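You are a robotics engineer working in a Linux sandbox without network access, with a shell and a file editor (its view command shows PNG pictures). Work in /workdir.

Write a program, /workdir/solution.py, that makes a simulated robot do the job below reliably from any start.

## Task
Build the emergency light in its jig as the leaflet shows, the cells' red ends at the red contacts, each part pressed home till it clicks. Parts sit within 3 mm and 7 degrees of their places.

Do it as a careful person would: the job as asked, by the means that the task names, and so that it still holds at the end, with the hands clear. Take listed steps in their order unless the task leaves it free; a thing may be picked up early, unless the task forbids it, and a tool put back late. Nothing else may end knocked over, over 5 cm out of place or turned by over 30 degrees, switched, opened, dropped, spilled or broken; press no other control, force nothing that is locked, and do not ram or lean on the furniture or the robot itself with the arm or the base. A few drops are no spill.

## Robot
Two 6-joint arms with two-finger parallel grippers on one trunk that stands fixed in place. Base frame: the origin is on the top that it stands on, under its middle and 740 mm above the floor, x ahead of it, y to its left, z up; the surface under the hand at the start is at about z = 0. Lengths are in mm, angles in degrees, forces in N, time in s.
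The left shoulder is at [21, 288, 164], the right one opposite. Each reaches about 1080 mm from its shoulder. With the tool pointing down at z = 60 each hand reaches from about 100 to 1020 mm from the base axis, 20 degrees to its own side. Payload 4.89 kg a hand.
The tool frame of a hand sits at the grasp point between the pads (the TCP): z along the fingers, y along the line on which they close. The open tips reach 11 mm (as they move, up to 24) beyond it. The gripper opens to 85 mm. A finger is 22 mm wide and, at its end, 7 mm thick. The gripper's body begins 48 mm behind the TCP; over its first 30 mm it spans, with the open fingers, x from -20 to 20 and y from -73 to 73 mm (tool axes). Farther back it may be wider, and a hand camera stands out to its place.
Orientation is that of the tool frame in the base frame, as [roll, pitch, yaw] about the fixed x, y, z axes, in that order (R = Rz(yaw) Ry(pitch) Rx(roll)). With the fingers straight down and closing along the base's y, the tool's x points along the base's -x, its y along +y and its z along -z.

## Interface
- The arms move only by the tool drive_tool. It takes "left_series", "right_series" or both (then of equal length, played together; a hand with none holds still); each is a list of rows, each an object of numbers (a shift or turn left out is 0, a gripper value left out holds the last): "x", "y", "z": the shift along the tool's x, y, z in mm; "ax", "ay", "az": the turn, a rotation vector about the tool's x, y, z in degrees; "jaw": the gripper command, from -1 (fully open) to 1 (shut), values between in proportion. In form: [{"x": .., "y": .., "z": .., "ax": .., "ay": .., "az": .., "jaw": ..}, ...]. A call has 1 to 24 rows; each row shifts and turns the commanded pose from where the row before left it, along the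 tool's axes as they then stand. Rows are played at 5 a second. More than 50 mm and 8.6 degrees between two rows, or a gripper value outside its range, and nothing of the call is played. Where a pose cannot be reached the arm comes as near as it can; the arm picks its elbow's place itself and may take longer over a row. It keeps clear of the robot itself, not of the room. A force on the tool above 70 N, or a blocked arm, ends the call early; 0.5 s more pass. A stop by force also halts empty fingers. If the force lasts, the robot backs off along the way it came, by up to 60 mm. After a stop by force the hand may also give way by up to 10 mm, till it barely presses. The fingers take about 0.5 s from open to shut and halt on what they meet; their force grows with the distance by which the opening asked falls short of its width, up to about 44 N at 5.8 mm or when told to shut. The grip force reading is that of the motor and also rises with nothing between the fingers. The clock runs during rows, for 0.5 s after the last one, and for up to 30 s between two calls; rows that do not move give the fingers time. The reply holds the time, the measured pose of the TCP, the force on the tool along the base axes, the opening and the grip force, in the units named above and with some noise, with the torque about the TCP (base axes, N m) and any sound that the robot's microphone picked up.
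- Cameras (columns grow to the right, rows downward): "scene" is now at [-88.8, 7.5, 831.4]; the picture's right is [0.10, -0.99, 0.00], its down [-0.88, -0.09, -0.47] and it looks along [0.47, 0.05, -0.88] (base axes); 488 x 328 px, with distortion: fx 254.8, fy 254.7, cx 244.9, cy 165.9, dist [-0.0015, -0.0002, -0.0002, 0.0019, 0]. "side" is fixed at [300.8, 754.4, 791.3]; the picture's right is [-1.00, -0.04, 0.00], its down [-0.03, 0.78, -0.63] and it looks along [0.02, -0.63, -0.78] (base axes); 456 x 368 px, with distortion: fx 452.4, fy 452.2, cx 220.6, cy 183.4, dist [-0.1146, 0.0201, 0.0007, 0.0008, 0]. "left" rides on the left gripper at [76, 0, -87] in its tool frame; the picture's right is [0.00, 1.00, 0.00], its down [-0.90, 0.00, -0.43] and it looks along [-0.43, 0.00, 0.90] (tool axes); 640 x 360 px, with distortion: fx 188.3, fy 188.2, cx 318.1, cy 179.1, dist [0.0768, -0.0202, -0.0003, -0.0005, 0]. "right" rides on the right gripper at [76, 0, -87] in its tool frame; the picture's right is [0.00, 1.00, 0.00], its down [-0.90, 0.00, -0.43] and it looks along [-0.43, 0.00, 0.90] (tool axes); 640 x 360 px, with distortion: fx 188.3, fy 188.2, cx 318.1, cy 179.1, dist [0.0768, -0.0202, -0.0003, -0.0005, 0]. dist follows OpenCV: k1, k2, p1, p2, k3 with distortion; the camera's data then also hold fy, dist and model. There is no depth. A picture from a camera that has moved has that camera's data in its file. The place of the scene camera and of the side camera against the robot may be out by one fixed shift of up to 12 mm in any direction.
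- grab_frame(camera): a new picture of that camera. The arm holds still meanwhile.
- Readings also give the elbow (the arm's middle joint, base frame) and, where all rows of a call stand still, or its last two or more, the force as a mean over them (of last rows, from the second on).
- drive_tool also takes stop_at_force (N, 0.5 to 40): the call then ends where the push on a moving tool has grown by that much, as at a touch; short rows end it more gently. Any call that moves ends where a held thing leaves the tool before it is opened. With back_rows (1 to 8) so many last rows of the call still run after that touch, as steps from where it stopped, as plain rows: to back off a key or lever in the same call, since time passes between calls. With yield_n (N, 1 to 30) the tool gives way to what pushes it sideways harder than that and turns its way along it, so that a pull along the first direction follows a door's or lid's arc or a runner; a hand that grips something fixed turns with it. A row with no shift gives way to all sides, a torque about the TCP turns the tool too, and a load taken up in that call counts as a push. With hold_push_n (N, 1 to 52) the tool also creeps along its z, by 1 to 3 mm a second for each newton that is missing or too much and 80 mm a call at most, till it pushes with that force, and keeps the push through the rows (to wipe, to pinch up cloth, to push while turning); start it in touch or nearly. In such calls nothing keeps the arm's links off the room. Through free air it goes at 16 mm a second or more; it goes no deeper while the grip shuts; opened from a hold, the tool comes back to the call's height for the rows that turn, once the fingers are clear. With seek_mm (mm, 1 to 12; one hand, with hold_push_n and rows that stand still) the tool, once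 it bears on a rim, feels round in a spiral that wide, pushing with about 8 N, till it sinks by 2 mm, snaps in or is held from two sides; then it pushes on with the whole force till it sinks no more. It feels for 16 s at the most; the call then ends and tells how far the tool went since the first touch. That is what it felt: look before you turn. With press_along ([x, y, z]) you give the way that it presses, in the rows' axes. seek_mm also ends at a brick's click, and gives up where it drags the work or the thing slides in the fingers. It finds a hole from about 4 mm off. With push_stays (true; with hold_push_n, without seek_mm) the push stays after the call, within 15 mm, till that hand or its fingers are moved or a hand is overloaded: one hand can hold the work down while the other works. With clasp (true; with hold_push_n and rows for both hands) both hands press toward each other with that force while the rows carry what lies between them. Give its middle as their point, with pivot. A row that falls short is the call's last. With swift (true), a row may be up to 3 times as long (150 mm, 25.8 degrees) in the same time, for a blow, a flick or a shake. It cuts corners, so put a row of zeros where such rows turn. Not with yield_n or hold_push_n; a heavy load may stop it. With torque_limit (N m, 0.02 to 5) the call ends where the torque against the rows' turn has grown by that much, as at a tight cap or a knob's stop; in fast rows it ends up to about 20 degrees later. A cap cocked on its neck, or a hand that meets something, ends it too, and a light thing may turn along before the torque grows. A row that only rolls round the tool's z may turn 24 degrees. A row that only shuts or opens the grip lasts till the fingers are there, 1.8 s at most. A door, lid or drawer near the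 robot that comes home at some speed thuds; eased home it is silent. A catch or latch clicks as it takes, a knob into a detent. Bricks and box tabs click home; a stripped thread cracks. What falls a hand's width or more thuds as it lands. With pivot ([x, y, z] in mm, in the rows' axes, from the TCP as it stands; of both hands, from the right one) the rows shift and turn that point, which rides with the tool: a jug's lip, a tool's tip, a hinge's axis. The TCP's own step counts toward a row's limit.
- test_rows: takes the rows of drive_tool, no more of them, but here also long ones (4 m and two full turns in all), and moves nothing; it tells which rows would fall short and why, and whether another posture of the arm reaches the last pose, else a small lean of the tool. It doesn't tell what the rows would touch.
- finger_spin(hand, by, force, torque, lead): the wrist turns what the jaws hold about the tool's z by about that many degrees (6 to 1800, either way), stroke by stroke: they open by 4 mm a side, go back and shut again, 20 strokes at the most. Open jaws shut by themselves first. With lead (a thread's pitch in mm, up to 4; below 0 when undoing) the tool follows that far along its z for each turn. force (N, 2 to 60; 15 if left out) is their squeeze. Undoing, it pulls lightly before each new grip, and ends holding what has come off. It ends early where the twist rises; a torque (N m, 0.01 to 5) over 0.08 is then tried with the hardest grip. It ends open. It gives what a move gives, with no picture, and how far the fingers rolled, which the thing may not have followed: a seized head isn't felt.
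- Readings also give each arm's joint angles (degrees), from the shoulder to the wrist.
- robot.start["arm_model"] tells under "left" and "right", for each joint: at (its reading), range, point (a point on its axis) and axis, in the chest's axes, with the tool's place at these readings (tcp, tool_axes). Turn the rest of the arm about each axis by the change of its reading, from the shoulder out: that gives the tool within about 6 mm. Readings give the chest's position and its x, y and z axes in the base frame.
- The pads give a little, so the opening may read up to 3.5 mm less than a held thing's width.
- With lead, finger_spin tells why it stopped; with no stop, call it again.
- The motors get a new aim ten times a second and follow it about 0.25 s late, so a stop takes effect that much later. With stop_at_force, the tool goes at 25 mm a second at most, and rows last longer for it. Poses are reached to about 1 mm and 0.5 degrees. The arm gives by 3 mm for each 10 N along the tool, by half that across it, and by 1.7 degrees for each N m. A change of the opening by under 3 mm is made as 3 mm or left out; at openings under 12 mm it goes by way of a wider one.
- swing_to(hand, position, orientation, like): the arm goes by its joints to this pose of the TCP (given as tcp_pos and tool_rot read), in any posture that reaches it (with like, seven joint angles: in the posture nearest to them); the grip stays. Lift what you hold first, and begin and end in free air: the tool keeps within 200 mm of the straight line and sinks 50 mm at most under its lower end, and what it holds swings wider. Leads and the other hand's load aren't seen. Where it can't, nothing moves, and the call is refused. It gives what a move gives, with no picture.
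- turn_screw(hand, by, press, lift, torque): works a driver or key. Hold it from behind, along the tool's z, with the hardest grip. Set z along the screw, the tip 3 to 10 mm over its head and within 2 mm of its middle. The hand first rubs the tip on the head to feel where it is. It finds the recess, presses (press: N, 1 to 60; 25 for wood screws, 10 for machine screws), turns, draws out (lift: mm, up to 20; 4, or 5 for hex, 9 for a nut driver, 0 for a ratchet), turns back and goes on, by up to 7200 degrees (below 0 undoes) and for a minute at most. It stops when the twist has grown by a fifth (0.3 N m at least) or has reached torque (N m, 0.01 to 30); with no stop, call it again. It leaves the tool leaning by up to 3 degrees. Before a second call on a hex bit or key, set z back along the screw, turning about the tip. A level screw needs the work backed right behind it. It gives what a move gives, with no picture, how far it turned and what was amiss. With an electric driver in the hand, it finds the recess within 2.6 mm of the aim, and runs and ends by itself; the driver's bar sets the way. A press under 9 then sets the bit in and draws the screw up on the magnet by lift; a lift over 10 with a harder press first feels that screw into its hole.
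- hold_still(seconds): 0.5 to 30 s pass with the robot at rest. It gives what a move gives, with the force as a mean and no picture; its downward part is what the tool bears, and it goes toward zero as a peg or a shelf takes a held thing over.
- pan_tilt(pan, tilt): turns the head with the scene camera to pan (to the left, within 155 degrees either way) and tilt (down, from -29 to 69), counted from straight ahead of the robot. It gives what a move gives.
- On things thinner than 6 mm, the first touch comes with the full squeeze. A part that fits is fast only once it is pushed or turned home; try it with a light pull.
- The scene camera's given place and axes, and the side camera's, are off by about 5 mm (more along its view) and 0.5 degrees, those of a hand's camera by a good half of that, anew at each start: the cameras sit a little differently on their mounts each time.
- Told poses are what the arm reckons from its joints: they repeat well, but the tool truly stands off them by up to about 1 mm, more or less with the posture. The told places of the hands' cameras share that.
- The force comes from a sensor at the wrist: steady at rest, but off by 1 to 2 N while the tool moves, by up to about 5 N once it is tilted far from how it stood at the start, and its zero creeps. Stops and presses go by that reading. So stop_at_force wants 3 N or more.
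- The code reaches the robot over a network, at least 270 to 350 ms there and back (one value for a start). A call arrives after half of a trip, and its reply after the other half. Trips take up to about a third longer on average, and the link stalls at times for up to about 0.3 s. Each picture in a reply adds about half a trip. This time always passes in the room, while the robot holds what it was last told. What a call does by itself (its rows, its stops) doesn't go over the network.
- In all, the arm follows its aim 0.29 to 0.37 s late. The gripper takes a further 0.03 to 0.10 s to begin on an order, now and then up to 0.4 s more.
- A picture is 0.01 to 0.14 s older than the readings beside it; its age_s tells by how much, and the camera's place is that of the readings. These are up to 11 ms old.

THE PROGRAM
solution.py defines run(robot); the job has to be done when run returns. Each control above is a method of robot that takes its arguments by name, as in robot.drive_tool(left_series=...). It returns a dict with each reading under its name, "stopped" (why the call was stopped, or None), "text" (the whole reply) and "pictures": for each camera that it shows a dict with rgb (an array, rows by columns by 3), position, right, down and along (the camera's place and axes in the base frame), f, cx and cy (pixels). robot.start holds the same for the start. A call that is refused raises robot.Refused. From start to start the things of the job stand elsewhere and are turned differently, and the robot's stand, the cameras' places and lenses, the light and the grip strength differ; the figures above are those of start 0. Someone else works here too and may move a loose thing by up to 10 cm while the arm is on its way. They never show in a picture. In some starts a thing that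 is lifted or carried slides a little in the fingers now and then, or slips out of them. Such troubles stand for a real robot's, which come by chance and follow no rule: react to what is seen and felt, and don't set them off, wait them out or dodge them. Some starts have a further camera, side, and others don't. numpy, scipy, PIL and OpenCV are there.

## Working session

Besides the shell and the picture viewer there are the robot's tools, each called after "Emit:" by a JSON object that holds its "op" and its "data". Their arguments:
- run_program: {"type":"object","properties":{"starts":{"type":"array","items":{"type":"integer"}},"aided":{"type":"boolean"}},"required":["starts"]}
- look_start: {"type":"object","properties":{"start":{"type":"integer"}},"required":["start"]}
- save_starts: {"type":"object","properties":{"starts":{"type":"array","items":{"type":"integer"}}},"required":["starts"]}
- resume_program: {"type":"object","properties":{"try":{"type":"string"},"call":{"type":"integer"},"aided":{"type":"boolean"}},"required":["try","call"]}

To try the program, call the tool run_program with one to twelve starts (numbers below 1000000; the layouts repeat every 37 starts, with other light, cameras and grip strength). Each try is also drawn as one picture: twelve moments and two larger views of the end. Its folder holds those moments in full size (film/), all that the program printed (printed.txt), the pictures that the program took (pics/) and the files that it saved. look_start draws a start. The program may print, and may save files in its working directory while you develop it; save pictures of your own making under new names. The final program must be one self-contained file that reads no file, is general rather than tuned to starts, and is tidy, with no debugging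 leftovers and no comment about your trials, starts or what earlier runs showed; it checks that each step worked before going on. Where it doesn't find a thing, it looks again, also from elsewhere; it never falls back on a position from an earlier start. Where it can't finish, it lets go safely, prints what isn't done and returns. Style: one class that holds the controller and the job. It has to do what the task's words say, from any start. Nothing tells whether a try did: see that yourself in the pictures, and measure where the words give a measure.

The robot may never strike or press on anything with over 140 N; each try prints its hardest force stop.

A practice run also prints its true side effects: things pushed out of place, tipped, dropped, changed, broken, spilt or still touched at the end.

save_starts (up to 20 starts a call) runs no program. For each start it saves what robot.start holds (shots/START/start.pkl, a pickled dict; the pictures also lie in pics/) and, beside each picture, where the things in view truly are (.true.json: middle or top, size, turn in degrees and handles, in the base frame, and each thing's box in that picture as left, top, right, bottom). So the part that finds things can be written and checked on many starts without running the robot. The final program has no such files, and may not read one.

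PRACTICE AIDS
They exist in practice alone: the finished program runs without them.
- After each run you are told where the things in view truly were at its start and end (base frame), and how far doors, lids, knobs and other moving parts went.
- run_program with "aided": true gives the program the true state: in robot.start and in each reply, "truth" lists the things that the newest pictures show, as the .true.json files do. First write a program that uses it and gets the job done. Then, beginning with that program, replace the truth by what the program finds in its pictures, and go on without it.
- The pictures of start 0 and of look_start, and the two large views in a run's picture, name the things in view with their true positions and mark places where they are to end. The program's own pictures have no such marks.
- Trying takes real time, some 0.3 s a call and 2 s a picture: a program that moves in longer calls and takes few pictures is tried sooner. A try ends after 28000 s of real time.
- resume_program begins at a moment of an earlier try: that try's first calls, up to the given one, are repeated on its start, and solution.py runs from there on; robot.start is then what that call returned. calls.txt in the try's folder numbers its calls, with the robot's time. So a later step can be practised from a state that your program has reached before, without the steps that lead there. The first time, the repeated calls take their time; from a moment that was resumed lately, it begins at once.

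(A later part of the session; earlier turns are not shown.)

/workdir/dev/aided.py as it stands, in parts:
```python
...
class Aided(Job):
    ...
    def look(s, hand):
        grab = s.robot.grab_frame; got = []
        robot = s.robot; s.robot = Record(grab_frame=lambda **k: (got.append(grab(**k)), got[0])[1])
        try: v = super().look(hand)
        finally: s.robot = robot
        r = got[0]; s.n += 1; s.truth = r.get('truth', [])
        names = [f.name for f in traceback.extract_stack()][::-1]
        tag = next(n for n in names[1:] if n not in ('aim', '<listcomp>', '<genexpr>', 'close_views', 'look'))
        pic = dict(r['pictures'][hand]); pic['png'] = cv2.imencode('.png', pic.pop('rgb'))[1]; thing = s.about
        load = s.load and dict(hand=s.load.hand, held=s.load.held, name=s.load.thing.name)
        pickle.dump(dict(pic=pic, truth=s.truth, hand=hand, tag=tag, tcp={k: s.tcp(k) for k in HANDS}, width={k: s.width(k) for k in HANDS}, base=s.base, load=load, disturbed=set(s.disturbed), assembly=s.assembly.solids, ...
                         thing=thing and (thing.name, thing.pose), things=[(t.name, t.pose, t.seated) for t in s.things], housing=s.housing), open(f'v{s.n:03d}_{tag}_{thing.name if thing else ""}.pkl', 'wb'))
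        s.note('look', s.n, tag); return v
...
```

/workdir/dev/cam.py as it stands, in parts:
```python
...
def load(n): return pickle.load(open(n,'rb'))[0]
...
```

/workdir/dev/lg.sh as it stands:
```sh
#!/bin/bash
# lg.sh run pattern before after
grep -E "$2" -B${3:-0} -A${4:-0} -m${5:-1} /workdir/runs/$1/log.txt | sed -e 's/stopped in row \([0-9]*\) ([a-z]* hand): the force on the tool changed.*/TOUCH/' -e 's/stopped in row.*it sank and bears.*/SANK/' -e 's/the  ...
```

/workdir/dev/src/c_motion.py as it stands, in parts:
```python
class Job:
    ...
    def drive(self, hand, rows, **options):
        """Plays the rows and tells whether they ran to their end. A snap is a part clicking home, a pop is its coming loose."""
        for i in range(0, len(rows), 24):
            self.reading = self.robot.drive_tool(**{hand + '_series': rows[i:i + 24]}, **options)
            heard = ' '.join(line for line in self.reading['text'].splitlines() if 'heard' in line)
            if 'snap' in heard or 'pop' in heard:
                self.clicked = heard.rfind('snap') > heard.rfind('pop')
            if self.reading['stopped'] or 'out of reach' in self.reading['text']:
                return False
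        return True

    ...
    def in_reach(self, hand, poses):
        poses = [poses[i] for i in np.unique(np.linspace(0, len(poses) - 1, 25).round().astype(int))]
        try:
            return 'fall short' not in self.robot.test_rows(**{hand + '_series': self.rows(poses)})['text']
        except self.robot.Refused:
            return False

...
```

Emit:
{"op": "run_program", "data": {"starts": [116,117,118,119,120,121,122,123,124,125,126,127]}}

```text
start 116: the program ran to its end; ended at 783 s after 454 calls; force stops 0; side effects: none; picture: runs/036_start116/film.png
truly, at the start (base frame, mm): white led strip middle [173.0, 43.0, 5.0], turned 119.0 degrees; green cell middle [395.0, -200.0, 7.0], turned -23.0 degrees; green cell middle [307.0, -289.0, 13.0], turned -129.0 degrees; green cell middle [280.0, -322.0, 13.0], turned -129.0 degrees; charger board middle [370.0, 255.0, 9.0], turned 122.0 degrees; red fuse middle [456.0, 351.0, 6.0], turned -1.0 degrees; terminal block middle [216.0, 322.0, 9.0], turned -119.0 degrees; cable grommet middle [403.0, 434.0, 6.0], turned -74.0 degrees; cable grommet middle [293.0, 350.0, 6.0], turned -173.0 degrees; opal dome middle [453.0, -243.0, 7.0], turned -154.0 degrees; opal dome middle [173.0, -262.0, 7.0], turned -61.0 degrees; pilot cap middle [227.0, -168.0, 7.0], turned 102.0 degrees; clear cover middle [468.0, 74.0, 17.0], turned -92.0 degrees; emergency light leaflet middle [634.0, 81.0, 133.0], turned -92.0 degrees; emergency light housing middle [350.0, 20.0, 21.0], turned -90.0 degrees; fuse stand middle [345.0, 350.0, 6.0], turned -90.0 degrees
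truly, at the end (base frame, mm): white led strip middle [350.0, 20.0, 37.0], turned 90.0 degrees; green cell middle [350.0, -15.0, 15.0], turned -90.0 degrees; green cell middle [350.0, -47.0, 15.0], turned -90.0 degrees; green cell middle [350.0, -79.0, 15.0], turned -90.0 degrees; charger board middle [350.0, 42.0, 17.0], turned 90.0 degrees; red fuse middle [350.0, 92.0, 16.0], turned 90.0 degrees; terminal block middle [350.0, 126.0, 13.0], turned -90.0 degrees; cable grommet middle [349.0, -138.0, 15.0], turned 89.0 degrees; cable grommet middle [351.0, 179.0, 15.0], turned -90.0 degrees; opal dome middle [350.0, 90.0, 41.0], turned -155.0 degrees; opal dome middle [350.0, -50.0, 41.0], turned 30.0 degrees; pilot cap middle [350.0, 20.0, 41.0], turned 162.0 degrees; clear cover middle [350.0, 20.0, 37.0], turned -90.0 degrees; fuse stand middle [345.0, 350.0, 6.0], turned -90.0 degrees; cell rest middle [306.0, -290.0, 6.0], turned -129.0 degrees
The emergency light is built.

start 117: the program ran to its end; ended at 845 s after 521 calls; force stops 0; side effects: none; picture: runs/036_start117/film.png
truly, at the start (base frame, mm): white led strip middle [172.0, 84.0, 5.0], turned -108.0 degrees; green cell middle [455.0, -290.0, 7.0], turned -92.0 degrees; green cell middle [419.0, -217.0, 7.0], turned 66.0 degrees; green cell middle [266.0, -371.0, 13.0], turned -108.0 degrees; charger board middle [0.0, 208.0, 9.0], turned -102.0 degrees; red fuse middle [283.0, 344.0, 6.0], turned -166.0 degrees; terminal block middle [187.0, -157.0, 9.0], turned 133.0 degrees; cable grommet middle [67.0, 322.0, 6.0], turned -87.0 degrees; cable grommet middle [368.0, 289.0, 6.0], turned 110.0 degrees; opal dome middle [301.0, -459.0, 7.0], turned 167.0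 degrees; opal dome middle [115.0, -203.0, 7.0], turned -138.0 degrees; pilot cap middle [72.0, -77.0, 7.0], turned -105.0 degrees; clear cover middle [419.0, -4.0, 17.0], turned -90.0 degrees; emergency light leaflet middle [573.0, -22.0, 133.0], turned -90.0 degrees; emergency light housing middle [300.0, -30.0, 21.0], turned -90.0 degrees; cell rest middle [278.0, -331.0, 6.0], turned -108.0 degrees
truly, at the end (base frame, mm): white led strip middle [300.0, -29.0, 37.0], turned -90.0 degrees; green cell middle [300.0, -97.0, 15.0], turned -91.0 degrees; green cell middle [300.0, -65.0, 15.0], turned -90.0 degrees; green cell middle [300.0, -129.0, 15.0], turned -90.0 degrees; charger board middle [301.0, -8.0, 17.0], turned 90.0 degrees; red fuse middle [301.0, 42.0, 17.0], turned 90.0 degrees; terminal block middle [301.0, 76.0, 13.0], turned -90.0 degrees; cable grommet middle [300.0, -188.0, 15.0], turned 90.0 degrees; cable grommet middle [301.0, 129.0, 15.0], turned -90.0 degrees; opal dome middle [300.0, -99.0, 41.0], turned -163.0 degrees; opal dome middle [300.0, 41.0, 41.0], turned -48.0 degrees; pilot cap middle [300.0, -29.0, 41.0], turned 164.0 degrees; clear cover middle [300.0, -30.0, 37.0], turned -90.0 degrees; cell rest middle [278.0, -331.0, 6.0], turned -108.0 degrees
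The emergency light is built.

start 118: the program ran to its end; ended at 784 s after 468 calls; force stops 0; side effects: none; picture: runs/036_start118/film.png
truly, at the start (base frame, mm): white led strip middle [240.0, 23.0, 5.0], turned -92.0 degrees; green cell middle [115.0, -70.0, 7.0], turned -96.0 degrees; green cell middle [238.0, -266.0, 7.0], turned -4.0 degrees; green cell middle [320.0, -326.0, 7.0], turned 132.0 degrees; charger board middle [487.0, 257.0, 9.0], turned 66.0 degrees; red fuse middle [261.0, 201.0, 6.0], turned 55.0 degrees; terminal block middle [412.0, 259.0, 9.0], turned 15.0 degrees; cable grommet middle [311.0, 441.0, 6.0], turned -144.0 degrees; cable grommet middle [98.0, 186.0, 6.0], turned 41.0 degrees; opal dome middle [193.0, -252.0, 7.0], turned 84.0 degrees; opal dome middle [254.0, -198.0, 7.0], turned -96.0 degrees; pilot cap middle [473.0, -158.0, 7.0], turned 16.0 degrees; clear cover middle [467.0, 38.0, 17.0], turned -93.0 degrees; emergency light leaflet middle [631.0, -24.0, 133.0], turned -89.0 degrees; cell rest middle [380.0, -265.0, 6.0], turned -90.0 degrees; emergency light housing middle [350.0, 20.0, 21.0], turned -90.0 degrees
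truly, at the end (base frame, mm): white led strip middle [349.0, 20.0, 37.0], turned -90.0 degrees; green cell middle [349.0, -15.0, 15.0], turned -90.0 degrees; green cell middle [349.0, -47.0, 15.0], turned -90.0 degrees; green cell middle [349.0, -79.0, 15.0], turned -90.0 degrees; charger board middle [349.0, 42.0, 17.0], turned -90.0 degrees; red fuse middle [349.0, 92.0, 17.0], turned 90.0 degrees; terminal block middle [349.0, 126.0, 13.0], turned 90.0 degrees; cable grommet middle [349.0, -139.0, 15.0], turned 90.0 degrees; cable grommet middle [349.0, 178.0, 15.0], turned -90.0 degrees; opal dome middle [349.0, -50.0, 41.0], turned 55.0 degrees; opal dome middle [349.0, 90.0, 41.0], turned -36.0 degrees; pilot cap middle [349.0, 20.0, 41.0], turned -15.0 degrees; clear cover middle [349.0, 20.0, 37.0], turned -90.0 degrees; cell rest middle [380.0, -265.0, 6.0], turned -90.0 degrees; fuse stand middle [345.0, 350.0, 6.0], turned -90.0 degrees
The emergency light is built.

start 119: the program ran to its end; ended at 725 s after 440 calls; force stops 0; side effects: none; picture: runs/036_start119/film.png
truly, at the start (base frame, mm): white led strip middle [169.0, 83.0, 5.0], turned 90.0 degrees; green cell middle [477.0, -137.0, 7.0], turned -156.0 degrees; green cell middle [468.0, -227.0, 7.0], turned 33.0 degrees; green cell middle [255.0, -340.0, 7.0], turned 16.0 degrees; charger board middle [332.0, 271.0, 9.0], turned 67.0 degrees; red fuse middle [229.0, 209.0, 6.0], turned -71.0 degrees; terminal block middle [264.0, 156.0, 9.0], turned -7.0 degrees; cable grommet middle [135.0, 264.0, 6.0], turned -127.0 degrees; cable grommet middle [279.0, 437.0, 6.0], turned 45.0 degrees; opal dome middle [272.0, 95.0, 7.0], turned -42.0 degrees;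 opal dome middle [472.0, -352.0, 7.0], turned 106.0 degrees; pilot cap middle [434.0, -140.0, 7.0], turned -148.0 degrees; clear cover middle [455.0, 106.0, 17.0], turned -91.0 degrees; emergency light leaflet middle [632.0, -91.0, 133.0], turned -91.0 degrees; cell rest middle [380.0, -265.0, 6.0], turned -90.0 degrees; emergency light housing middle [350.0, 20.0, 21.0], turned -90.0 degrees
truly, at the end (base frame, mm): white led strip middle [350.0, 19.0, 37.0], turned 90.0 degrees; green cell middle [349.0, -16.0, 15.0], turned -90.0 degrees; green cell middle [349.0, -48.0, 15.0], turned -90.0 degrees; charger board middle [349.0, 41.0, 17.0], turned -90.0 degrees; red fuse middle [350.0, 91.0, 17.0], turned 90.0 degrees; terminal block middle [349.0, 125.0, 13.0], turned 90.0 degrees; cable grommet middle [350.0, 178.0, 15.0], turned -90.0 degrees; cable grommet middle [349.0, -139.0, 15.0], turned 90.0 degrees; opal dome middle [350.0, 89.0, 41.0], turned -11.0 degrees; opal dome middle [350.0, -51.0, 41.0], turned 105.0 degrees; pilot cap middle [350.0, 19.0, 41.0], turned -178.0 degrees; clear cover middle [349.0, 19.0, 37.0], turned -90.0 degrees; cell rest middle [380.0, -265.0, 6.0], turned -90.0 degrees; fuse stand middle [345.0, 350.0, 6.0], turned -90.0 degrees
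The emergency light is built.

start 120: the program ran to its end; ended at 1232 s after 671 calls; force stops 0; side effects: none; picture: runs/036_start120/film.png
truly, at the start (base frame, mm): white led strip middle [222.0, 46.0, 5.0], turned -100.0 degrees; green cell middle [501.0, -198.0, 7.0], turned 152.0 degrees; green cell middle [437.0, -143.0, 7.0], turned 9.0 degrees; green cell middle [276.0, -202.0, 7.0], turned -56.0 degrees; charger board middle [516.0, 452.0, 9.0], turned 61.0 degrees; red fuse middle [253.0, 350.0, 6.0], turned -148.0 degrees; terminal block middle [400.0, 301.0, 9.0], turned 110.0 degrees; cable grommet middle [145.0, 238.0, 6.0], turned 46.0 degrees; cable grommet middle [480.0, 294.0, 6.0], turned 50.0 degrees; opal dome middle [131.0, -145.0, 7.0], turned 141.0 degrees; opal dome middle [87.0, 27.0, 7.0], turned -140.0 degrees; clear cover middle [477.0, 68.0, 17.0], turned -90.0 degrees; emergency light leaflet middle [630.0, 74.0, 133.0], turned -91.0 degrees; cell rest middle [380.0, -215.0, 6.0], turned -90.0 degrees; emergency light housing middle [350.0, 70.0, 21.0], turned -90.0 degrees; fuse stand middle [345.0, 400.0, 6.0], turned -90.0 degrees
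truly, at the end (base frame, mm): white led strip middle [350.0, 69.0, 37.0], turned -90.0 degrees; green cell middle [350.0, -30.0, 15.0], turned -90.0 degrees; green cell middle [350.0, 2.0, 15.0], turned 89.0 degrees; green cell middle [350.0, 34.0, 15.0], turned -90.0 degrees; charger board middle [350.0, 91.0, 17.0], turned -90.0 degrees; red fuse middle [350.0, 141.0, 16.0], turned -90.0 degrees; terminal block middle [350.0, 175.0, 13.0], turned 90.0 degrees; cable grommet middle [349.0, -89.0, 15.0], turned 89.0 degrees; cable grommet middle [350.0, 228.0, 15.0], turned -90.0 degrees; opal dome middle [349.0, -1.0, 41.0], turned -124.0 degrees; opal dome middle [350.0, 139.0, 41.0], turned 102.0 degrees; pilot cap middle [350.0, 69.0, 41.0], turned 135.0 degrees; clear cover middle [350.0, 69.0, 37.0], turned -90.0 degrees; cell rest middle [380.0, -215.0, 6.0], turned -90.0 degrees; fuse stand middle [345.0, 400.0, 6.0], turned -90.0 degrees
Trying again: the cell has moved.
Trying again: the left hand was stopped on its way (stopped in row 8 (left hand): the held thing left the tool; the commanded pose is now the measured one).
The emergency light is built.

start 121: the program ran to its end; ended at 872 s after 526 calls; force stops 0; side effects: none; picture: runs/036_start121/film.png
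truly, at the start (base frame, mm): white led strip middle [247.0, 47.0, 5.0], turned -91.0 degrees; green cell middle [471.0, -134.0, 7.0], turned 117.0 degrees; green cell middle [385.0, -217.0, 13.0], turned -97.0 degrees; green cell middle [402.0, -372.0, 7.0], turned -18.0 degrees; charger board middle [253.0, 403.0, 9.0], turned 176.0 degrees; red fuse middle [442.0, 318.0, 6.0], turned -90.0 degrees; terminal block middle [172.0, 222.0, 9.0], turned -47.0 degrees; cable grommet middle [146.0, 298.0, 6.0], turned 1.0 degrees; cable grommet middle [206.0, 352.0, 6.0], turned 92.0 degrees; opal dome middle [206.0, -143.0, 7.0], turned -143.0 degrees; opal dome middle [98.0, 49.0, 7.0], turned 30.0 degrees; pilot cap middle [285.0, -154.0, 7.0], turned 115.0 degrees; clear cover middle [470.0, 103.0, 17.0], turned -87.0 degrees; emergency light leaflet middle [630.0, 36.0, 133.0], turned -90.0 degrees; emergency light housing middle [350.0, 70.0, 21.0], turned -90.0 degrees; cell rest middle [385.0, -218.0, 6.0], turned -97.0 degrees
truly, at the end (base frame, mm): white led strip middle [350.0, 69.0, 37.0], turned -90.0 degrees; green cell middle [350.0, 34.0, 15.0], turned -90.0 degrees; green cell middle [350.0, 2.0, 15.0], turned -90.0 degrees; green cell middle [350.0, -30.0, 15.0], turned -90.0 degrees; charger board middle [350.0, 91.0, 17.0], turned 90.0 degrees; red fuse middle [350.0, 141.0, 17.0], turned -90.0 degrees; terminal block middle [350.0, 175.0, 13.0], turned -90.0 degrees; cable grommet middle [350.0, -89.0, 15.0], turned 90.0 degrees; cable grommet middle [350.0, 228.0, 15.0], turned -89.0 degrees; opal dome middle [350.0, -1.0, 41.0], turned -80.0 degrees; opal dome middle [350.0, 139.0, 41.0], turned -61.0 degrees; pilot cap middle [350.0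, 69.0, 41.0], turned 175.0 degrees; clear cover middle [350.0, 69.0, 37.0], turned -90.0 degrees; fuse stand middle [345.0, 400.0, 6.0], turned -90.0 degrees; cell rest middle [385.0, -217.0, 6.0], turned -97.0 degrees
Trying again: the fuse is not where it was.
The emergency light is built.

start 122: the program ran to its end; ended at 814 s after 499 calls; force stops 0; side effects: none; picture: runs/036_start122/film.png
truly, at the start (base frame, mm): white led strip middle [127.0, -189.0, 5.0], turned -95.0 degrees; green cell middle [330.0, -210.0, 13.0], turned -103.0 degrees; green cell middle [509.0, -270.0, 7.0], turned -72.0 degrees; green cell middle [431.0, -239.0, 7.0], turned 40.0 degrees; charger board middle [152.0, 189.0, 9.0], turned -16.0 degrees; red fuse middle [237.0, 301.0, 6.0], turned -71.0 degrees; terminal block middle [142.0, 314.0, 9.0], turned -179.0 degrees; cable grommet middle [441.0, 285.0, 6.0], turned -24.0 degrees; cable grommet middle [344.0, 417.0, 6.0], turned 17.0 degrees; opal dome middle [199.0, -303.0, 7.0], turned -50.0 degrees; opal dome middle [481.0, -161.0, 7.0], turned -136.0 degrees; pilot cap middle [379.0, -194.0, 7.0], turned -106.0 degrees; clear cover middle [463.0, 65.0, 17.0], turned -90.0 degrees; emergency light leaflet middle [624.0, -6.0, 133.0], turned -88.0 degrees; cell rest middle [320.0, -252.0, 6.0], turned -103.0 degrees; emergency light housing middle [350.0, 20.0, 21.0], turned -90.0 degrees
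truly, at the end (base frame, mm): white led strip middle [349.0, 21.0, 37.0], turned -90.0 degrees; green cell middle [349.0, -14.0, 15.0], turned -90.0 degrees; green cell middle [349.0, -78.0, 15.0], turned -90.0 degrees; green cell middle [349.0, -46.0, 15.0], turned -90.0 degrees; charger board middle [349.0, 43.0, 17.0], turned -90.0 degrees; red fuse middle [349.0, 93.0, 16.0], turned 89.0 degrees; terminal block middle [349.0, 127.0, 13.0], turned -90.0 degrees; cable grommet middle [349.0, 179.0, 15.0], turned -90.0 degrees; cable grommet middle [349.0, -138.0, 15.0], turned 90.0 degrees; opal dome middle [349.0, -49.0, 41.0], turned -79.0 degrees; opal dome middle [350.0, 91.0, 41.0], turned -167.0 degrees; pilot cap middle [349.0, 21.0, 41.0], turned -136.0 degrees; clear cover middle [349.0, 21.0, 37.0], turned -90.0 degrees; fuse stand middle [345.0, 350.0, 6.0], turned -90.0 degrees; cell rest middle [320.0, -251.0, 6.0], turned -103.0 degrees
The emergency light is built.

start 123: the program ran to its end; ended at 913 s after 535 calls; force stops 0; side effects: none; picture: runs/036_start123/film.png
truly, at the start (base frame, mm): white led strip middle [231.0, -82.0, 5.0], turned -96.0 degrees; green cell middle [477.0, -272.0, 7.0], turned 112.0 degrees; green cell middle [445.0, -388.0, 7.0], turned 128.0 degrees; green cell middle [314.0, -486.0, 7.0], turned -145.0 degrees; charger board middle [69.0, 150.0, 9.0], turned -74.0 degrees; red fuse middle [191.0, 218.0, 6.0], turned 78.0 degrees; terminal block middle [244.0, 317.0, 9.0], turned -165.0 degrees; cable grommet middle [340.0, 189.0, 6.0], turned -110.0 degrees; cable grommet middle [242.0, 179.0, 6.0], turned 151.0 degrees; opal dome middle [185.0, -296.0, 7.0], turned -143.0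 degrees; opal dome middle [254.0, -376.0, 7.0], turned -120.0 degrees; clear cover middle [469.0, -51.0, 17.0], turned -88.0 degrees; emergency light leaflet middle [635.0, -95.0, 133.0], turned -92.0 degrees; cell rest middle [380.0, -365.0, 6.0], turned -90.0 degrees; emergency light housing middle [350.0, -80.0, 21.0], turned -90.0 degrees; fuse stand middle [345.0, 250.0, 6.0], turned -90.0 degrees
truly, at the end (base frame, mm): white led strip middle [349.0, -80.0, 37.0], turned -90.0 degrees; green cell middle [350.0, -114.0, 15.0], turned -90.0 degrees; green cell middle [350.0, -146.0, 15.0], turned -90.0 degrees; green cell middle [350.0, -178.0, 15.0], turned -90.0 degrees; charger board middle [350.0, -57.0, 17.0], turned -90.0 degrees; red fuse middle [350.0, -8.0, 16.0], turned 90.0 degrees; terminal block middle [350.0, 27.0, 13.0], turned -90.0 degrees; cable grommet middle [350.0, 79.0, 15.0], turned -90.0 degrees; cable grommet middle [350.0, -238.0, 15.0], turned 90.0 degrees; opal dome middle [349.0, -10.0, 41.0], turned -173.0 degrees; opal dome middle [349.0, -150.0, 41.0], turned -121.0 degrees; pilot cap middle [349.0, -80.0, 41.0], turned -37.0 degrees; clear cover middle [350.0, -79.0, 37.0], turned -90.0 degrees; cell rest middle [380.0, -365.0, 6.0], turned -90.0 degrees
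Trying again: the terminal is not where it was.
The emergency light is built.

start 124: the program ran to its end; ended at 863 s after 531 calls; force stops 0; side effects: none; picture: runs/036_start124/film.png
truly, at the start (base frame, mm): white led strip middle [228.0, 191.0, 5.0], turned 104.0 degrees; green cell middle [318.0, -182.0, 13.0], turned -85.0 degrees; green cell middle [321.0, -224.0, 13.0], turned -85.0 degrees; green cell middle [495.0, -229.0, 7.0], turned 122.0 degrees; charger board middle [272.0, 466.0, 9.0], turned -96.0 degrees; red fuse middle [318.0, 310.0, 6.0], turned 144.0 degrees; terminal block middle [485.0, 213.0, 9.0], turned -2.0 degrees; cable grommet middle [451.0, 381.0, 6.0], turned 82.0 degrees; cable grommet middle [441.0, 275.0, 6.0], turned -100.0 degrees; opal dome middle [267.0, -86.0, 7.0], turned 140.0 degrees; opal dome middle [362.0, -323.0, 7.0], turned -20.0 degrees; pilot cap middle [124.0, 58.0, 7.0], turned -67.0 degrees; clear cover middle [488.0, 1.0, 17.0], turned -87.0 degrees; emergency light leaflet middle [649.0, 75.0, 133.0], turned -90.0 degrees; cell rest middle [321.0, -225.0, 6.0], turned -85.0 degrees; fuse stand middle [345.0, 400.0, 6.0], turned -90.0 degrees
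truly, at the end (base frame, mm): white led strip middle [350.0, 70.0, 37.0], turned 90.0 degrees; green cell middle [351.0, 35.0, 15.0], turned -90.0 degrees; green cell middle [351.0, 3.0, 15.0], turned -90.0 degrees; green cell middle [351.0, -29.0, 15.0], turned -90.0 degrees; charger board middle [351.0, 92.0, 17.0], turned 90.0 degrees; red fuse middle [351.0, 142.0, 17.0], turned -89.0 degrees; terminal block middle [351.0, 176.0, 13.0], turned 90.0 degrees; cable grommet middle [351.0, -89.0, 15.0], turned 90.0 degrees; cable grommet middle [351.0, 228.0, 15.0], turned -91.0 degrees; opal dome middle [350.0, 140.0, 41.0], turned 170.0 degrees; opal dome middle [350.0, 0.0, 41.0], turned -20.0 degrees; pilot cap middle [350.0, 70.0, 41.0], turned 22.0 degrees; clear cover middle [351.0, 70.0, 37.0], turned -90.0 degrees; fuse stand middle [345.0, 400.0, 6.0], turned -90.0 degrees; cell rest middle [321.0, -223.0, 6.0], turned -85.0 degrees
The emergency light is built.

start 125: the program ran to its end; ended at 814 s after 458 calls; force stops 0; side effects: none; picture: runs/036_start125/film.png
truly, at the start (base frame, mm): white led strip middle [223.0, 37.0, 5.0], turned -90.0 degrees; green cell middle [485.0, -244.0, 7.0], turned 145.0 degrees; green cell middle [411.0, -247.0, 13.0], turned -98.0 degrees; green cell middle [434.0, -408.0, 7.0], turned -144.0 degrees; charger board middle [226.0, 307.0, 9.0], turned 138.0 degrees; red fuse middle [227.0, 405.0, 6.0], turned 156.0 degrees; terminal block middle [510.0, 310.0, 9.0], turned 69.0 degrees; cable grommet middle [397.0, 261.0, 6.0], turned 54.0 degrees; cable grommet middle [504.0, 375.0, 6.0], turned -16.0 degrees; opal dome middle [218.0, -314.0, 7.0], turned -44.0 degrees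; opal dome middle [108.0, -61.0, 7.0], turned -101.0 degrees; clear cover middle [470.0, 20.0, 17.0], turned -90.0 degrees; emergency light leaflet middle [625.0, -24.0, 133.0], turned -91.0 degrees; cell rest middle [411.0, -247.0, 6.0], turned -98.0 degrees; emergency light housing middle [350.0, 20.0, 21.0], turned -90.0 degrees; fuse stand middle [345.0, 350.0, 6.0], turned -90.0 degrees
truly, at the end (base frame, mm): white led strip middle [351.0, 19.0, 37.0], turned -90.0 degrees; green cell middle [351.0, -47.0, 15.0], turned -90.0 degrees; green cell middle [351.0, -15.0, 15.0], turned -90.0 degrees; green cell middle [351.0, -79.0, 15.0], turned -90.0 degrees; charger board middle [351.0, 42.0, 17.0], turned 90.0 degrees; red fuse middle [351.0, 92.0, 17.0], turned 90.0 degrees; terminal block middle [351.0, 126.0, 13.0], turned 90.0 degrees; cable grommet middle [351.0, 178.0, 15.0], turned -90.0 degrees; cable grommet middle [351.0, -139.0, 15.0], turned 91.0 degrees; opal dome middle [351.0, -51.0, 41.0], turned 106.0 degrees; opal dome middle [351.0, 89.0, 41.0], turned 109.0 degrees; pilot cap middle [351.0, 19.0, 41.0], turned 122.0 degrees; clear cover middle [351.0, 20.0, 37.0], turned -90.0 degrees; cell rest middle [411.0, -246.0, 6.0], turned -98.0 degrees; fuse stand middle [345.0, 350.0, 6.0], turned -90.0 degrees
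The emergency light is built.

start 126: the program ran to its end; ended at 1194 s after 681 calls; force stops 1, the hardest at 70 N; side effects: none; picture: runs/036_start126/film.png
truly, at the start (base frame, mm): white led strip middle [238.0, 59.0, 5.0], turned -91.0 degrees; green cell middle [239.0, -112.0, 7.0], turned -90.0 degrees; green cell middle [423.0, -268.0, 13.0], turned -62.0 degrees; green cell middle [375.0, -386.0, 7.0], turned 85.0 degrees; charger board middle [447.0, 325.0, 9.0], turned -164.0 degrees; red fuse middle [449.0, 396.0, 6.0], turned 61.0 degrees; terminal block middle [365.0, 285.0, 9.0], turned 21.0 degrees; cable grommet middle [84.0, 235.0, 6.0], turned -177.0 degrees; cable grommet middle [257.0, 412.0, 6.0], turned -20.0 degrees; opal dome middle [151.0, 14.0, 7.0], turned 172.0 degrees; opal dome middle [90.0, -38.0, 7.0], turned -53.0 degrees; pilot cap middle [286.0, -278.0, 7.0], turned -24.0 degrees; clear cover middle [456.0, -17.0, 17.0], turned -89.0 degrees; emergency light leaflet middle [627.0, 39.0, 133.0], turned -88.0 degrees; cell rest middle [423.0, -268.0, 6.0], turned -62.0 degrees; fuse stand middle [345.0, 350.0, 6.0], turned -90.0 degrees
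truly, at the end (base frame, mm): white led strip middle [350.0, 20.0, 37.0], turned -90.0 degrees; green cell middle [350.0, -79.0, 15.0], turned 90.0 degrees; green cell middle [350.0, -15.0, 15.0], turned -90.0 degrees; green cell middle [350.0, -47.0, 15.0], turned -90.0 degrees; charger board middle [350.0, 42.0, 17.0], turned 91.0 degrees; red fuse middle [349.0, 92.0, 16.0], turned 90.0 degrees; terminal block middle [349.0, 126.0, 13.0], turned 90.0 degrees; cable grommet middle [350.0, -138.0, 15.0], turned 90.0 degrees; cable grommet middle [349.0, 179.0, 15.0], turned -90.0 degrees; opal dome middle [349.0, 90.0, 41.0], turned -71.0 degrees; opal dome middle [350.0, -50.0, 41.0], turned -145.0 degrees; pilot cap middle [350.0, 20.0, 41.0], turned 37.0 degrees; clear cover middle [350.0, 20.0, 37.0], turned -90.0 degrees; cell rest middle [423.0, -268.0, 6.0], turned -62.0 degrees; fuse stand middle [345.0, 350.0, 6.0], turned -90.0 degrees
Trying again: the right hand was stopped on its way (stopped in row 7 (right hand): the held thing left the tool; the commanded pose is now the measured one).
Trying again: the fingers met something beside the cell.
Trying again: the fingers met something beside the cell.
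The emergency light is built.

start 127: the program ran to its end; ended at 858 s after 491 calls; force stops 0; side effects: none; picture: runs/036_start127/film.png
truly, at the start (base frame, mm): white led strip middle [212.0, 86.0, 5.0], turned -77.0 degrees; green cell middle [454.0, -171.0, 7.0], turned -127.0 degrees; green cell middle [502.0, -246.0, 7.0], turned 2.0 degrees; green cell middle [311.0, -300.0, 7.0], turned -8.0 degrees; charger board middle [61.0, 181.0, 9.0], turned -171.0 degrees; red fuse middle [192.0, 296.0, 6.0], turned -107.0 degrees; terminal block middle [337.0, 244.0, 9.0], turned 132.0 degrees; cable grommet middle [352.0, 291.0, 6.0], turned -91.0 degrees; cable grommet middle [216.0, 340.0, 6.0], turned -78.0 degrees; opal dome middle [246.0, -378.0, 7.0], turned 60.0 degrees; opal dome middle [210.0, -243.0, 7.0], turned 129.0 degrees; clear cover middle [484.0, 41.0, 17.0], turned -88.0 degrees; emergency light leaflet middle [639.0, 34.0, 133.0], turned -90.0 degrees; cell rest middle [380.0, -265.0, 6.0], turned -90.0 degrees; emergency light housing middle [350.0, 20.0, 21.0], turned -90.0 degrees; fuse stand middle [345.0, 350.0, 6.0], turned -90.0 degrees
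truly, at the end (base frame, mm): white led strip middle [351.0, 21.0, 37.0], turned -90.0 degrees; green cell middle [351.0, -15.0, 15.0], turned -90.0 degrees; green cell middle [351.0, -47.0, 15.0], turned -90.0 degrees; green cell middle [351.0, -79.0, 15.0], turned -90.0 degrees; charger board middle [351.0, 42.0, 17.0], turned -90.0 degrees; red fuse middle [351.0, 92.0, 16.0], turned 90.0 degrees; terminal block middle [351.0, 126.0, 13.0], turned 90.0 degrees; cable grommet middle [351.0, 179.0, 15.0], turned -91.0 degrees; cable grommet middle [351.0, -138.0, 15.0], turned 91.0 degrees; opal dome middle [351.0, -49.0, 41.0], turned 89.0 degrees; opal dome middle [351.0, 91.0, 41.0], turned -78.0 degrees; pilot cap middle [351.0, 21.0, 41.0], turned -105.0 degrees; clear cover middle [351.0, 20.0, 37.0], turned -90.0 degrees; cell rest middle [380.0, -265.0, 6.0], turned -90.0 degrees; fuse stand middle [345.0, 350.0, 6.0], turned -90.0 degrees
The emergency light is built.
```

```bash
cd /workdir/dev; export OMP_NUM_THREADS=1; head -c 700 /workdir/runs/036_start120/pics/$(ls /workdir/runs/036_start120/pics | grep json | tail -1); echo; cat > cells.py <<'EOF'
import sys,glob,json,cv2,numpy as np
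H=eval(sys.argv[2]); tiles=[]
for s,(hx,hy) in H.items():
    best=None
    for f in sorted(glob.glob(f'/workdir/runs/{sys.argv[1]}_start{s}/pics/*_[lr]*.json')):
        c=json.load(open(f)); R=np.array([c['right'],c['down'],c['along']]); p=np.array(c['position'])
        X,Y=np.meshgrid(np.arange(42,-42,-.4),np.arange(-15,-119,-.4),indexing='ij')
        q=(np.dstack([X+hx,Y+hy,0*X+19])-p)@R.T
        if q[...,2].min()<30: continue
        u=q[...,:2]/q[...,2:]; r2=(u**2).sum(2,keepdims=True); k=c['dist']
        if r2.max()>3.5: continue
        u=u*(1+k[0]*r2+k[1]*r2**2)*[c['f'],c.get('fy',c['f'])]+[c['cx'],c['cy']]
        im=cv2.remap(cv2.imread(f[:-4]+'png'),*np.float32(u).transpose(2,0,1),cv2.INTER_CUBIC); b,g,r=np.float32(im).transpose(2,0,1)
        G=(g>1.25*r)&(g>1.15*b); Rd=(r>1.4*g)&(r>1.4*b)
        sc=min(min(G[(abs(Y-y)<8)&(abs(X)<12)].mean(),3*Rd[(abs(Y-y)<8)&(abs(X)>12)&(abs(X)<26)].mean(),.5) for y in(-35,-67,-99))+20/q[...,2].mean()
        if best is None or sc>best[0]: best=sc,im,f
    im=best[1].copy(); cv2.putText(im,f"{s} #{best[2].split('/')[-1][:3]}",(4,204),0,.6,(0,255,255),2); tiles.append(im)
tiles+=[0*tiles[0]]*(-len(tiles)%4)
cv2.imwrite('/workdir/pics/cells_%s.png'%sys.argv[1],np.vstack([np.hstack(tiles[i:i+4]) for i in range(0,len(tiles),4)]))
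EOF
python3 cells.py 036 "{116:(350,20),117:(300,-30),118:(350,20),119:(350,20),120:(350,70),121:(350,70),122:(350,20),123:(350,-80),124:(350,70),125:(350,20),126:(350,20),127:(350,20)}"
```

```text
{"position": [349.0, 147.1, 176.7], "right": [1.0, 0.0017, 0.0048], "down": [-0.0005, -0.9022, 0.4315], "along": [0.0051, -0.4315, -0.9021], "f": 188.3, "cx": 318.1, "cy": 179.1, "fy": 188.2, "dist": [0.0768, -0.0202, -0.0003, -0.0005, 0], "model": "radial", "age_s": 0.1}
```

View /workdir/pics/cells_036.png

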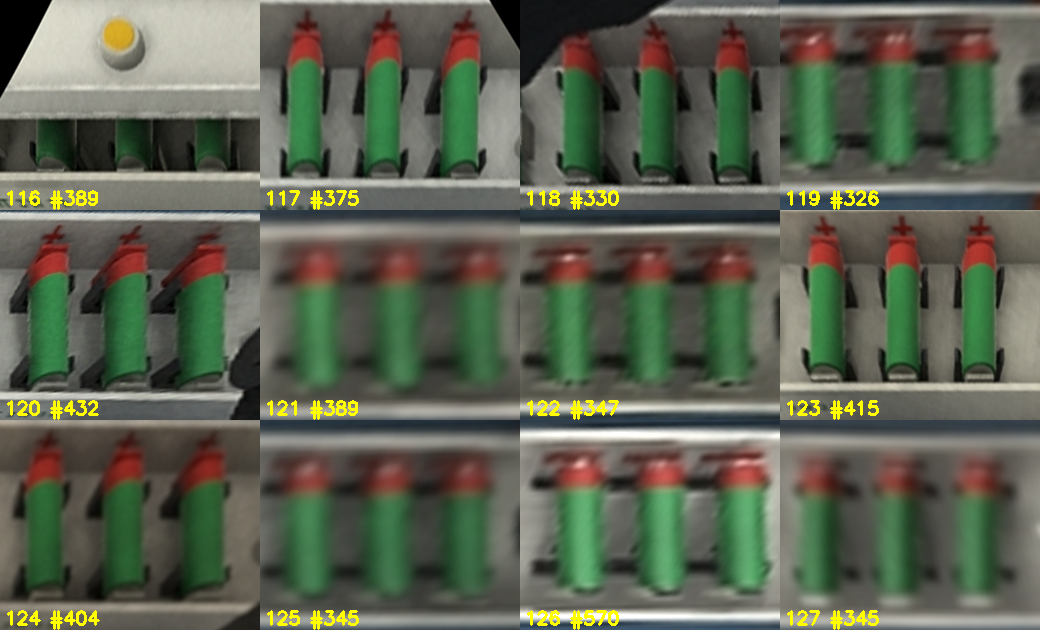

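View /workdir/runs/036_start126/film.png

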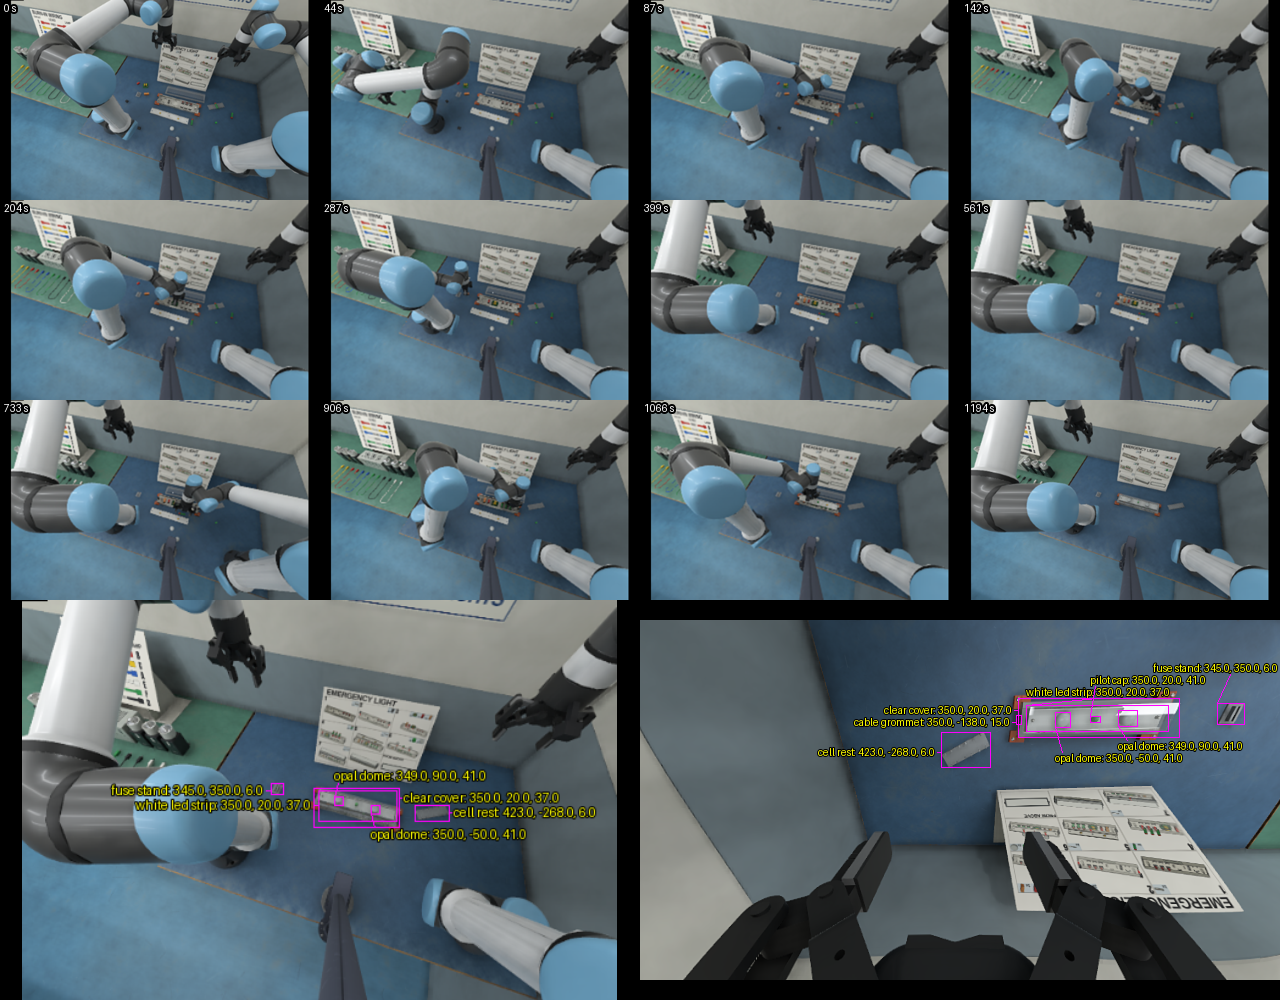

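```bash
cd /workdir/runs; for f in 02[4-9]*/log.txt 03[0-5]*/log.txt; do n=$(grep -n -m1 "stops so far" $f | cut -d: -f1); [ -n "$n" ] && { echo $f; sed -n "$((n-2)),$((n))p" $f | cut -c1-260; }; done 2>/dev/null | head -60; awk '$1>=395 && $1<=575 {printf "%s:%s:%s ", $1,$2,$4}' 036_start126/calls.txt | sed 's/drive_tool/D/g; s/test_rows/T/g; s/grab_frame/G/g' | cut -c1-100; ls 036_start126/pics | grep png | awk -F_ '$1>330 && $1<575' | tr '\n' ' '
```

```text
025_start11/log.txt
2670.1 LOCATE cover [-1.2  1.1  0.8] 0.5 tilt 23 sup 0.78 len 5030
2673.8     l 11 [433.3, 149.1, 49.6] [179.9, -0.1, 108.7] F [1.5, 2.2, 1.3] w 68.5
2675.5     l 1 [435.3, 148.5, 63.4] [178.4, -0.1, 108.5] F [-3.4, 2.3, 10.1] w 14.8 stops so far: 1, the hardest at 70 N stopped in row 1 (left hand): the force on the tool passed its limit at 70 N (the readings are from after the stop); the commanded pose is 
025_start13/log.txt
2422.7 LOCATE dome unknown sup 0.90 len 550
2426.6     l 11 [229.9, 210.7, 36.2] [179.1, -19.4, -179.5] F [0.8, 0.2, -0.6] w 42.3
2427.8     l 1 [230.6, 210.8, 39.2] [179.0, -19.4, -179.5] F [1.0, -0.2, -0.6] w 0.0 stops so far: 1, the hardest at 70 N stopped in row 1 (left hand): the force on the tool passed its limit at 70 N (the readings are from after the stop); the commanded pose is
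025_start14/log.txt
2937.5     l 3 [351.4, 20.4, 48.6] [179.8, -0.2, 179.8] F [-1.5, -0.3, 8.0] w 12.8
2939.1     l 3 [351.3, 20.3, 48.1] [179.7, -0.1, 179.9] F [-4.6, 1.5, 21.3] w 12.8
2940.3     l 3 [350.9, 20.0, 44.5] [179.8, -0.2, 180.0] F [0.5, -2.2, 1.3] w 12.8 stops so far: 1, the hardest at 103 N stopped in row 2 (left hand): the force on the tool passed its limit at 103 N (the readings are from after the stop); the commanded pose is 
025_start9/log.txt
3330.4     l 1 [207.3, 90.6, 20.7] [179.9, -61.1, 0.0] F [0.7, 2.4, 0.4] w 38.4
3332.4     l 5 [177.7, 91.0, 45.5] [179.9, -61.2, 0.0] F [0.8, 2.1, 0.4] w 38.4
3335.2     l 36 [177.8, 90.9, 60.7] [-180.0, -61.2, 0.0] F [0.8, 2.4, 0.7] w 85.3 stops so far: 1 stopped in row 3 (left hand): the arm was blocked (arm near the robot's body); the commanded pose is now the measured one
026_start15/log.txt
 640.7 LOCATE fuse [-0.5  0.8  0.8] -179.0 tilt 104 sup 0.82 len 691
 644.6     l 11 [345.2, 87.5, 41.6] [177.9, 0.4, 90.5] F [-0.4, 0.5, 1.0] w 38.1
 645.9     l 1 [345.2, 87.6, 43.3] [177.9, 0.5, 90.5] F [-1.8, 1.3, 5.7] w 0.0 stops so far: 1, the hardest at 70 N stopped in row 1 (left hand): the force on the tool passed its limit at 70 N (the readings are from after the stop); the commanded pose is now t
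027_start26/log.txt
  71.8 LOAD grommet before [ 0.4  0.6 -0.8] 154.2 tilt 90 after [ 0.3  0.8 -0.8] 154.2 tilt 90 sup 0.83 len 289 sup 0.99 len 47
  73.8     l 2 [350.6, 299.1, 55.6] [179.9, 0.3, -59.8] F [-0.4, 0.2, -0.1] w 18.9
  76.8     l 10 [350.2, 298.9, 26.3] [179.9, -0.2, -60.3] F [-0.9, -0.1, -0.5] w 18.9 stops so far: 1, the hardest at 70 N stopped in row 10 (left hand): the force on the tool passed its limit at 70 N (the readings are from after the stop); the commanded pose 
027_start33/log.txt
 853.0 LOCATE dome [-0.4 -0.6  0. ] 0.0 tilt 0 sup 0.80 len 213
 857.1     r 12 [54.3, -88.2, 25.0] [179.8, 0.0, -89.8] F [0.0, 0.2, -0.1] w 42.4
 858.3     r 1 [54.2, -88.2, 25.2] [179.8, -0.1, -89.8] F [-0.2, 0.1, 0.2] w 30.0 stops so far: 1, the hardest at 70 N stopped in row 1 (right hand): the force on the tool passed its limit at 70 N (the readings are from after the stop); the commanded pose is n
395:693.1:G 396:696.6:D 397:698.0:D 398:698.3:T 399:700.0:D 400:700.5:T 401:706.3:D 402:708.5:D 403:
333_left.png 338_right.png 342_right.png 347_left.png 350_left.png 353_left.png 356_left.png 359_left.png 365_right.png 368_right.png 371_right.png 376_left.png 381_right.png 387_left.png 392_right.png 395_right.png 398_right.png 403_right.png 406_right.png 410_right.png 417_right.png 426_left.png 429_right.png 432_right.png 435_right.png 438_right.png 443_right.png 451_right.png 459_left.png 462_right.png 466_right.png 471_left.png 476_right.png 480_right.png 488_left.png 489_right.png 492_right.png 497_left.png 502_right.png 507_left.png 513_right.png 518_left.png 521_left.png 526_right.png 529_right.png 532_right.png 538_left.png 543_right.png 549_left.png 556_left.png 565_right.png 570_left.png 571_right.png 574_right.png 
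```

```bash
cd /workdir/dev; W=175 ./lg.sh 025_start14 "hardest at 103" 16 10 | grep -v " look " | sed 's/stops so far: 1, the hardest at 103 N//'; grep -ho "the force on the tool passed its limit at [0-9]* N" /workdir/runs/*/log.txt | sort | uniq -c; for f in /workdir/runs/*/log.txt; do grep -E "passed its limit at (7[1-9]|[89][0-9]|1[0-9][0-9]) N" $f | sed "s#^#${f:14:11} #" | cut -c1-130; done
```

```text
2919.5 LOCATE cap [-0.1  0.4 -0.5] 0.0 tilt 0 sup 0.91 len 252
2923.2     l 11 [170.3, 179.3, 27.9] [-179.9, -0.2, 153.4] F [-0.1, -1.6, 0.0] w 24.8
2924.6     l 1 [170.2, 179.4, 28.0] [-179.9, -0.2, 153.4] F [0.1, -1.9, 0.1] w 12.8
2926.7     l 4 [169.9, 179.5, 56.0] [-179.9, -0.2, 153.4] F [0.4, -1.8, -0.3] w 12.8
2926.7 TAKE cap ('left', 0, 90) True 30 True
2929.8     l 9 [351.1, 20.7, 87.8] [179.9, 0.4, 179.8] F [0.1, -1.5, -0.4] w 12.8
2929.8 HOUSING [ 0.1 -0.1  0. ] 0.1 tilt 0 sup 0.75 len 2169
2929.8 LOAD cap before [-0.1  0.7  0.4] 0.0 tilt 1 after [0.  0.8 0.4] 0.0 tilt 1 sup 0.97 len 35
2931.8     l 2 [351.0, 20.6, 87.7] [179.9, -0.1, -179.7] F [0.2, -1.5, 0.0] w 12.8
2934.5     l 9 [351.3, 20.8, 58.0] [179.9, -0.1, 179.8] F [-0.1, -1.8, 0.1] w 12.8
2934.5 GAP -3.9
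2936.0     l 3 [351.1, 20.5, 52.4] [179.9, -0.1, 179.8] F [-0.1, -1.6, 0.0] w 12.8
2937.5     l 3 [351.4, 20.4, 48.6] [179.8, -0.2, 179.8] F [-1.5, -0.3, 8.0] w 12.8
2939.1     l 3 [351.3, 20.3, 48.1] [179.7, -0.1, 179.9] F [-4.6, 1.5, 21.3] w 12.8
2940.3     l 3 [350.9, 20.0, 44.5] [179.8, -0.2, 180.0] F [0.5, -2.2, 1.3] w 12.8  stopped in row 2 (left hand): the force on the tool pas
2941.7     l 1 [350.7, 19.6, 44.4] [179.9, -0.3, 180.0] F [0.0, -3.9, -0.3] w 18.4 
2943.6     l 5 [350.8, 20.0, 86.0] [179.8, -0.2, 180.0] F [0.4, -1.9, -0.4] w 18.4 
2945.3     l 2 [351.8, 21.0, 103.0] [179.9, -0.1, -180.0] F [0.6, -1.9, -0.5] w 0.0 
2946.7     l 2 [350.7, 20.7, 103.0] [179.8, -0.1, -180.0] F [0.7, -1.5, -0.4] w 0.0 
2949.8     l 11 [351.5, 20.4, 66.7] [-179.7, 0.3, -180.0] F [0.2, -1.5, 0.1] w 0.0 
2949.8 GAP -4.1
2952.0     l 6 [351.3, 20.9, 109.0] [-179.7, 0.3, -180.0] F [0.2, -2.2, -0.5] w 0.0 
2952.0 PRESS left -4.1 False
       SETBACK the cap is not home
2952.0 STEP
      1 the force on the tool passed its limit at 103 N
      5 the force on the tool passed its limit at 70 N
025_start14 2940.3     l 3 [350.9, 20.0, 44.5] [179.8, -0.2, 180.0] F [0.5, -2.2, 1.3] w 12.8 stops so far: 1, the hardest at 103 
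```

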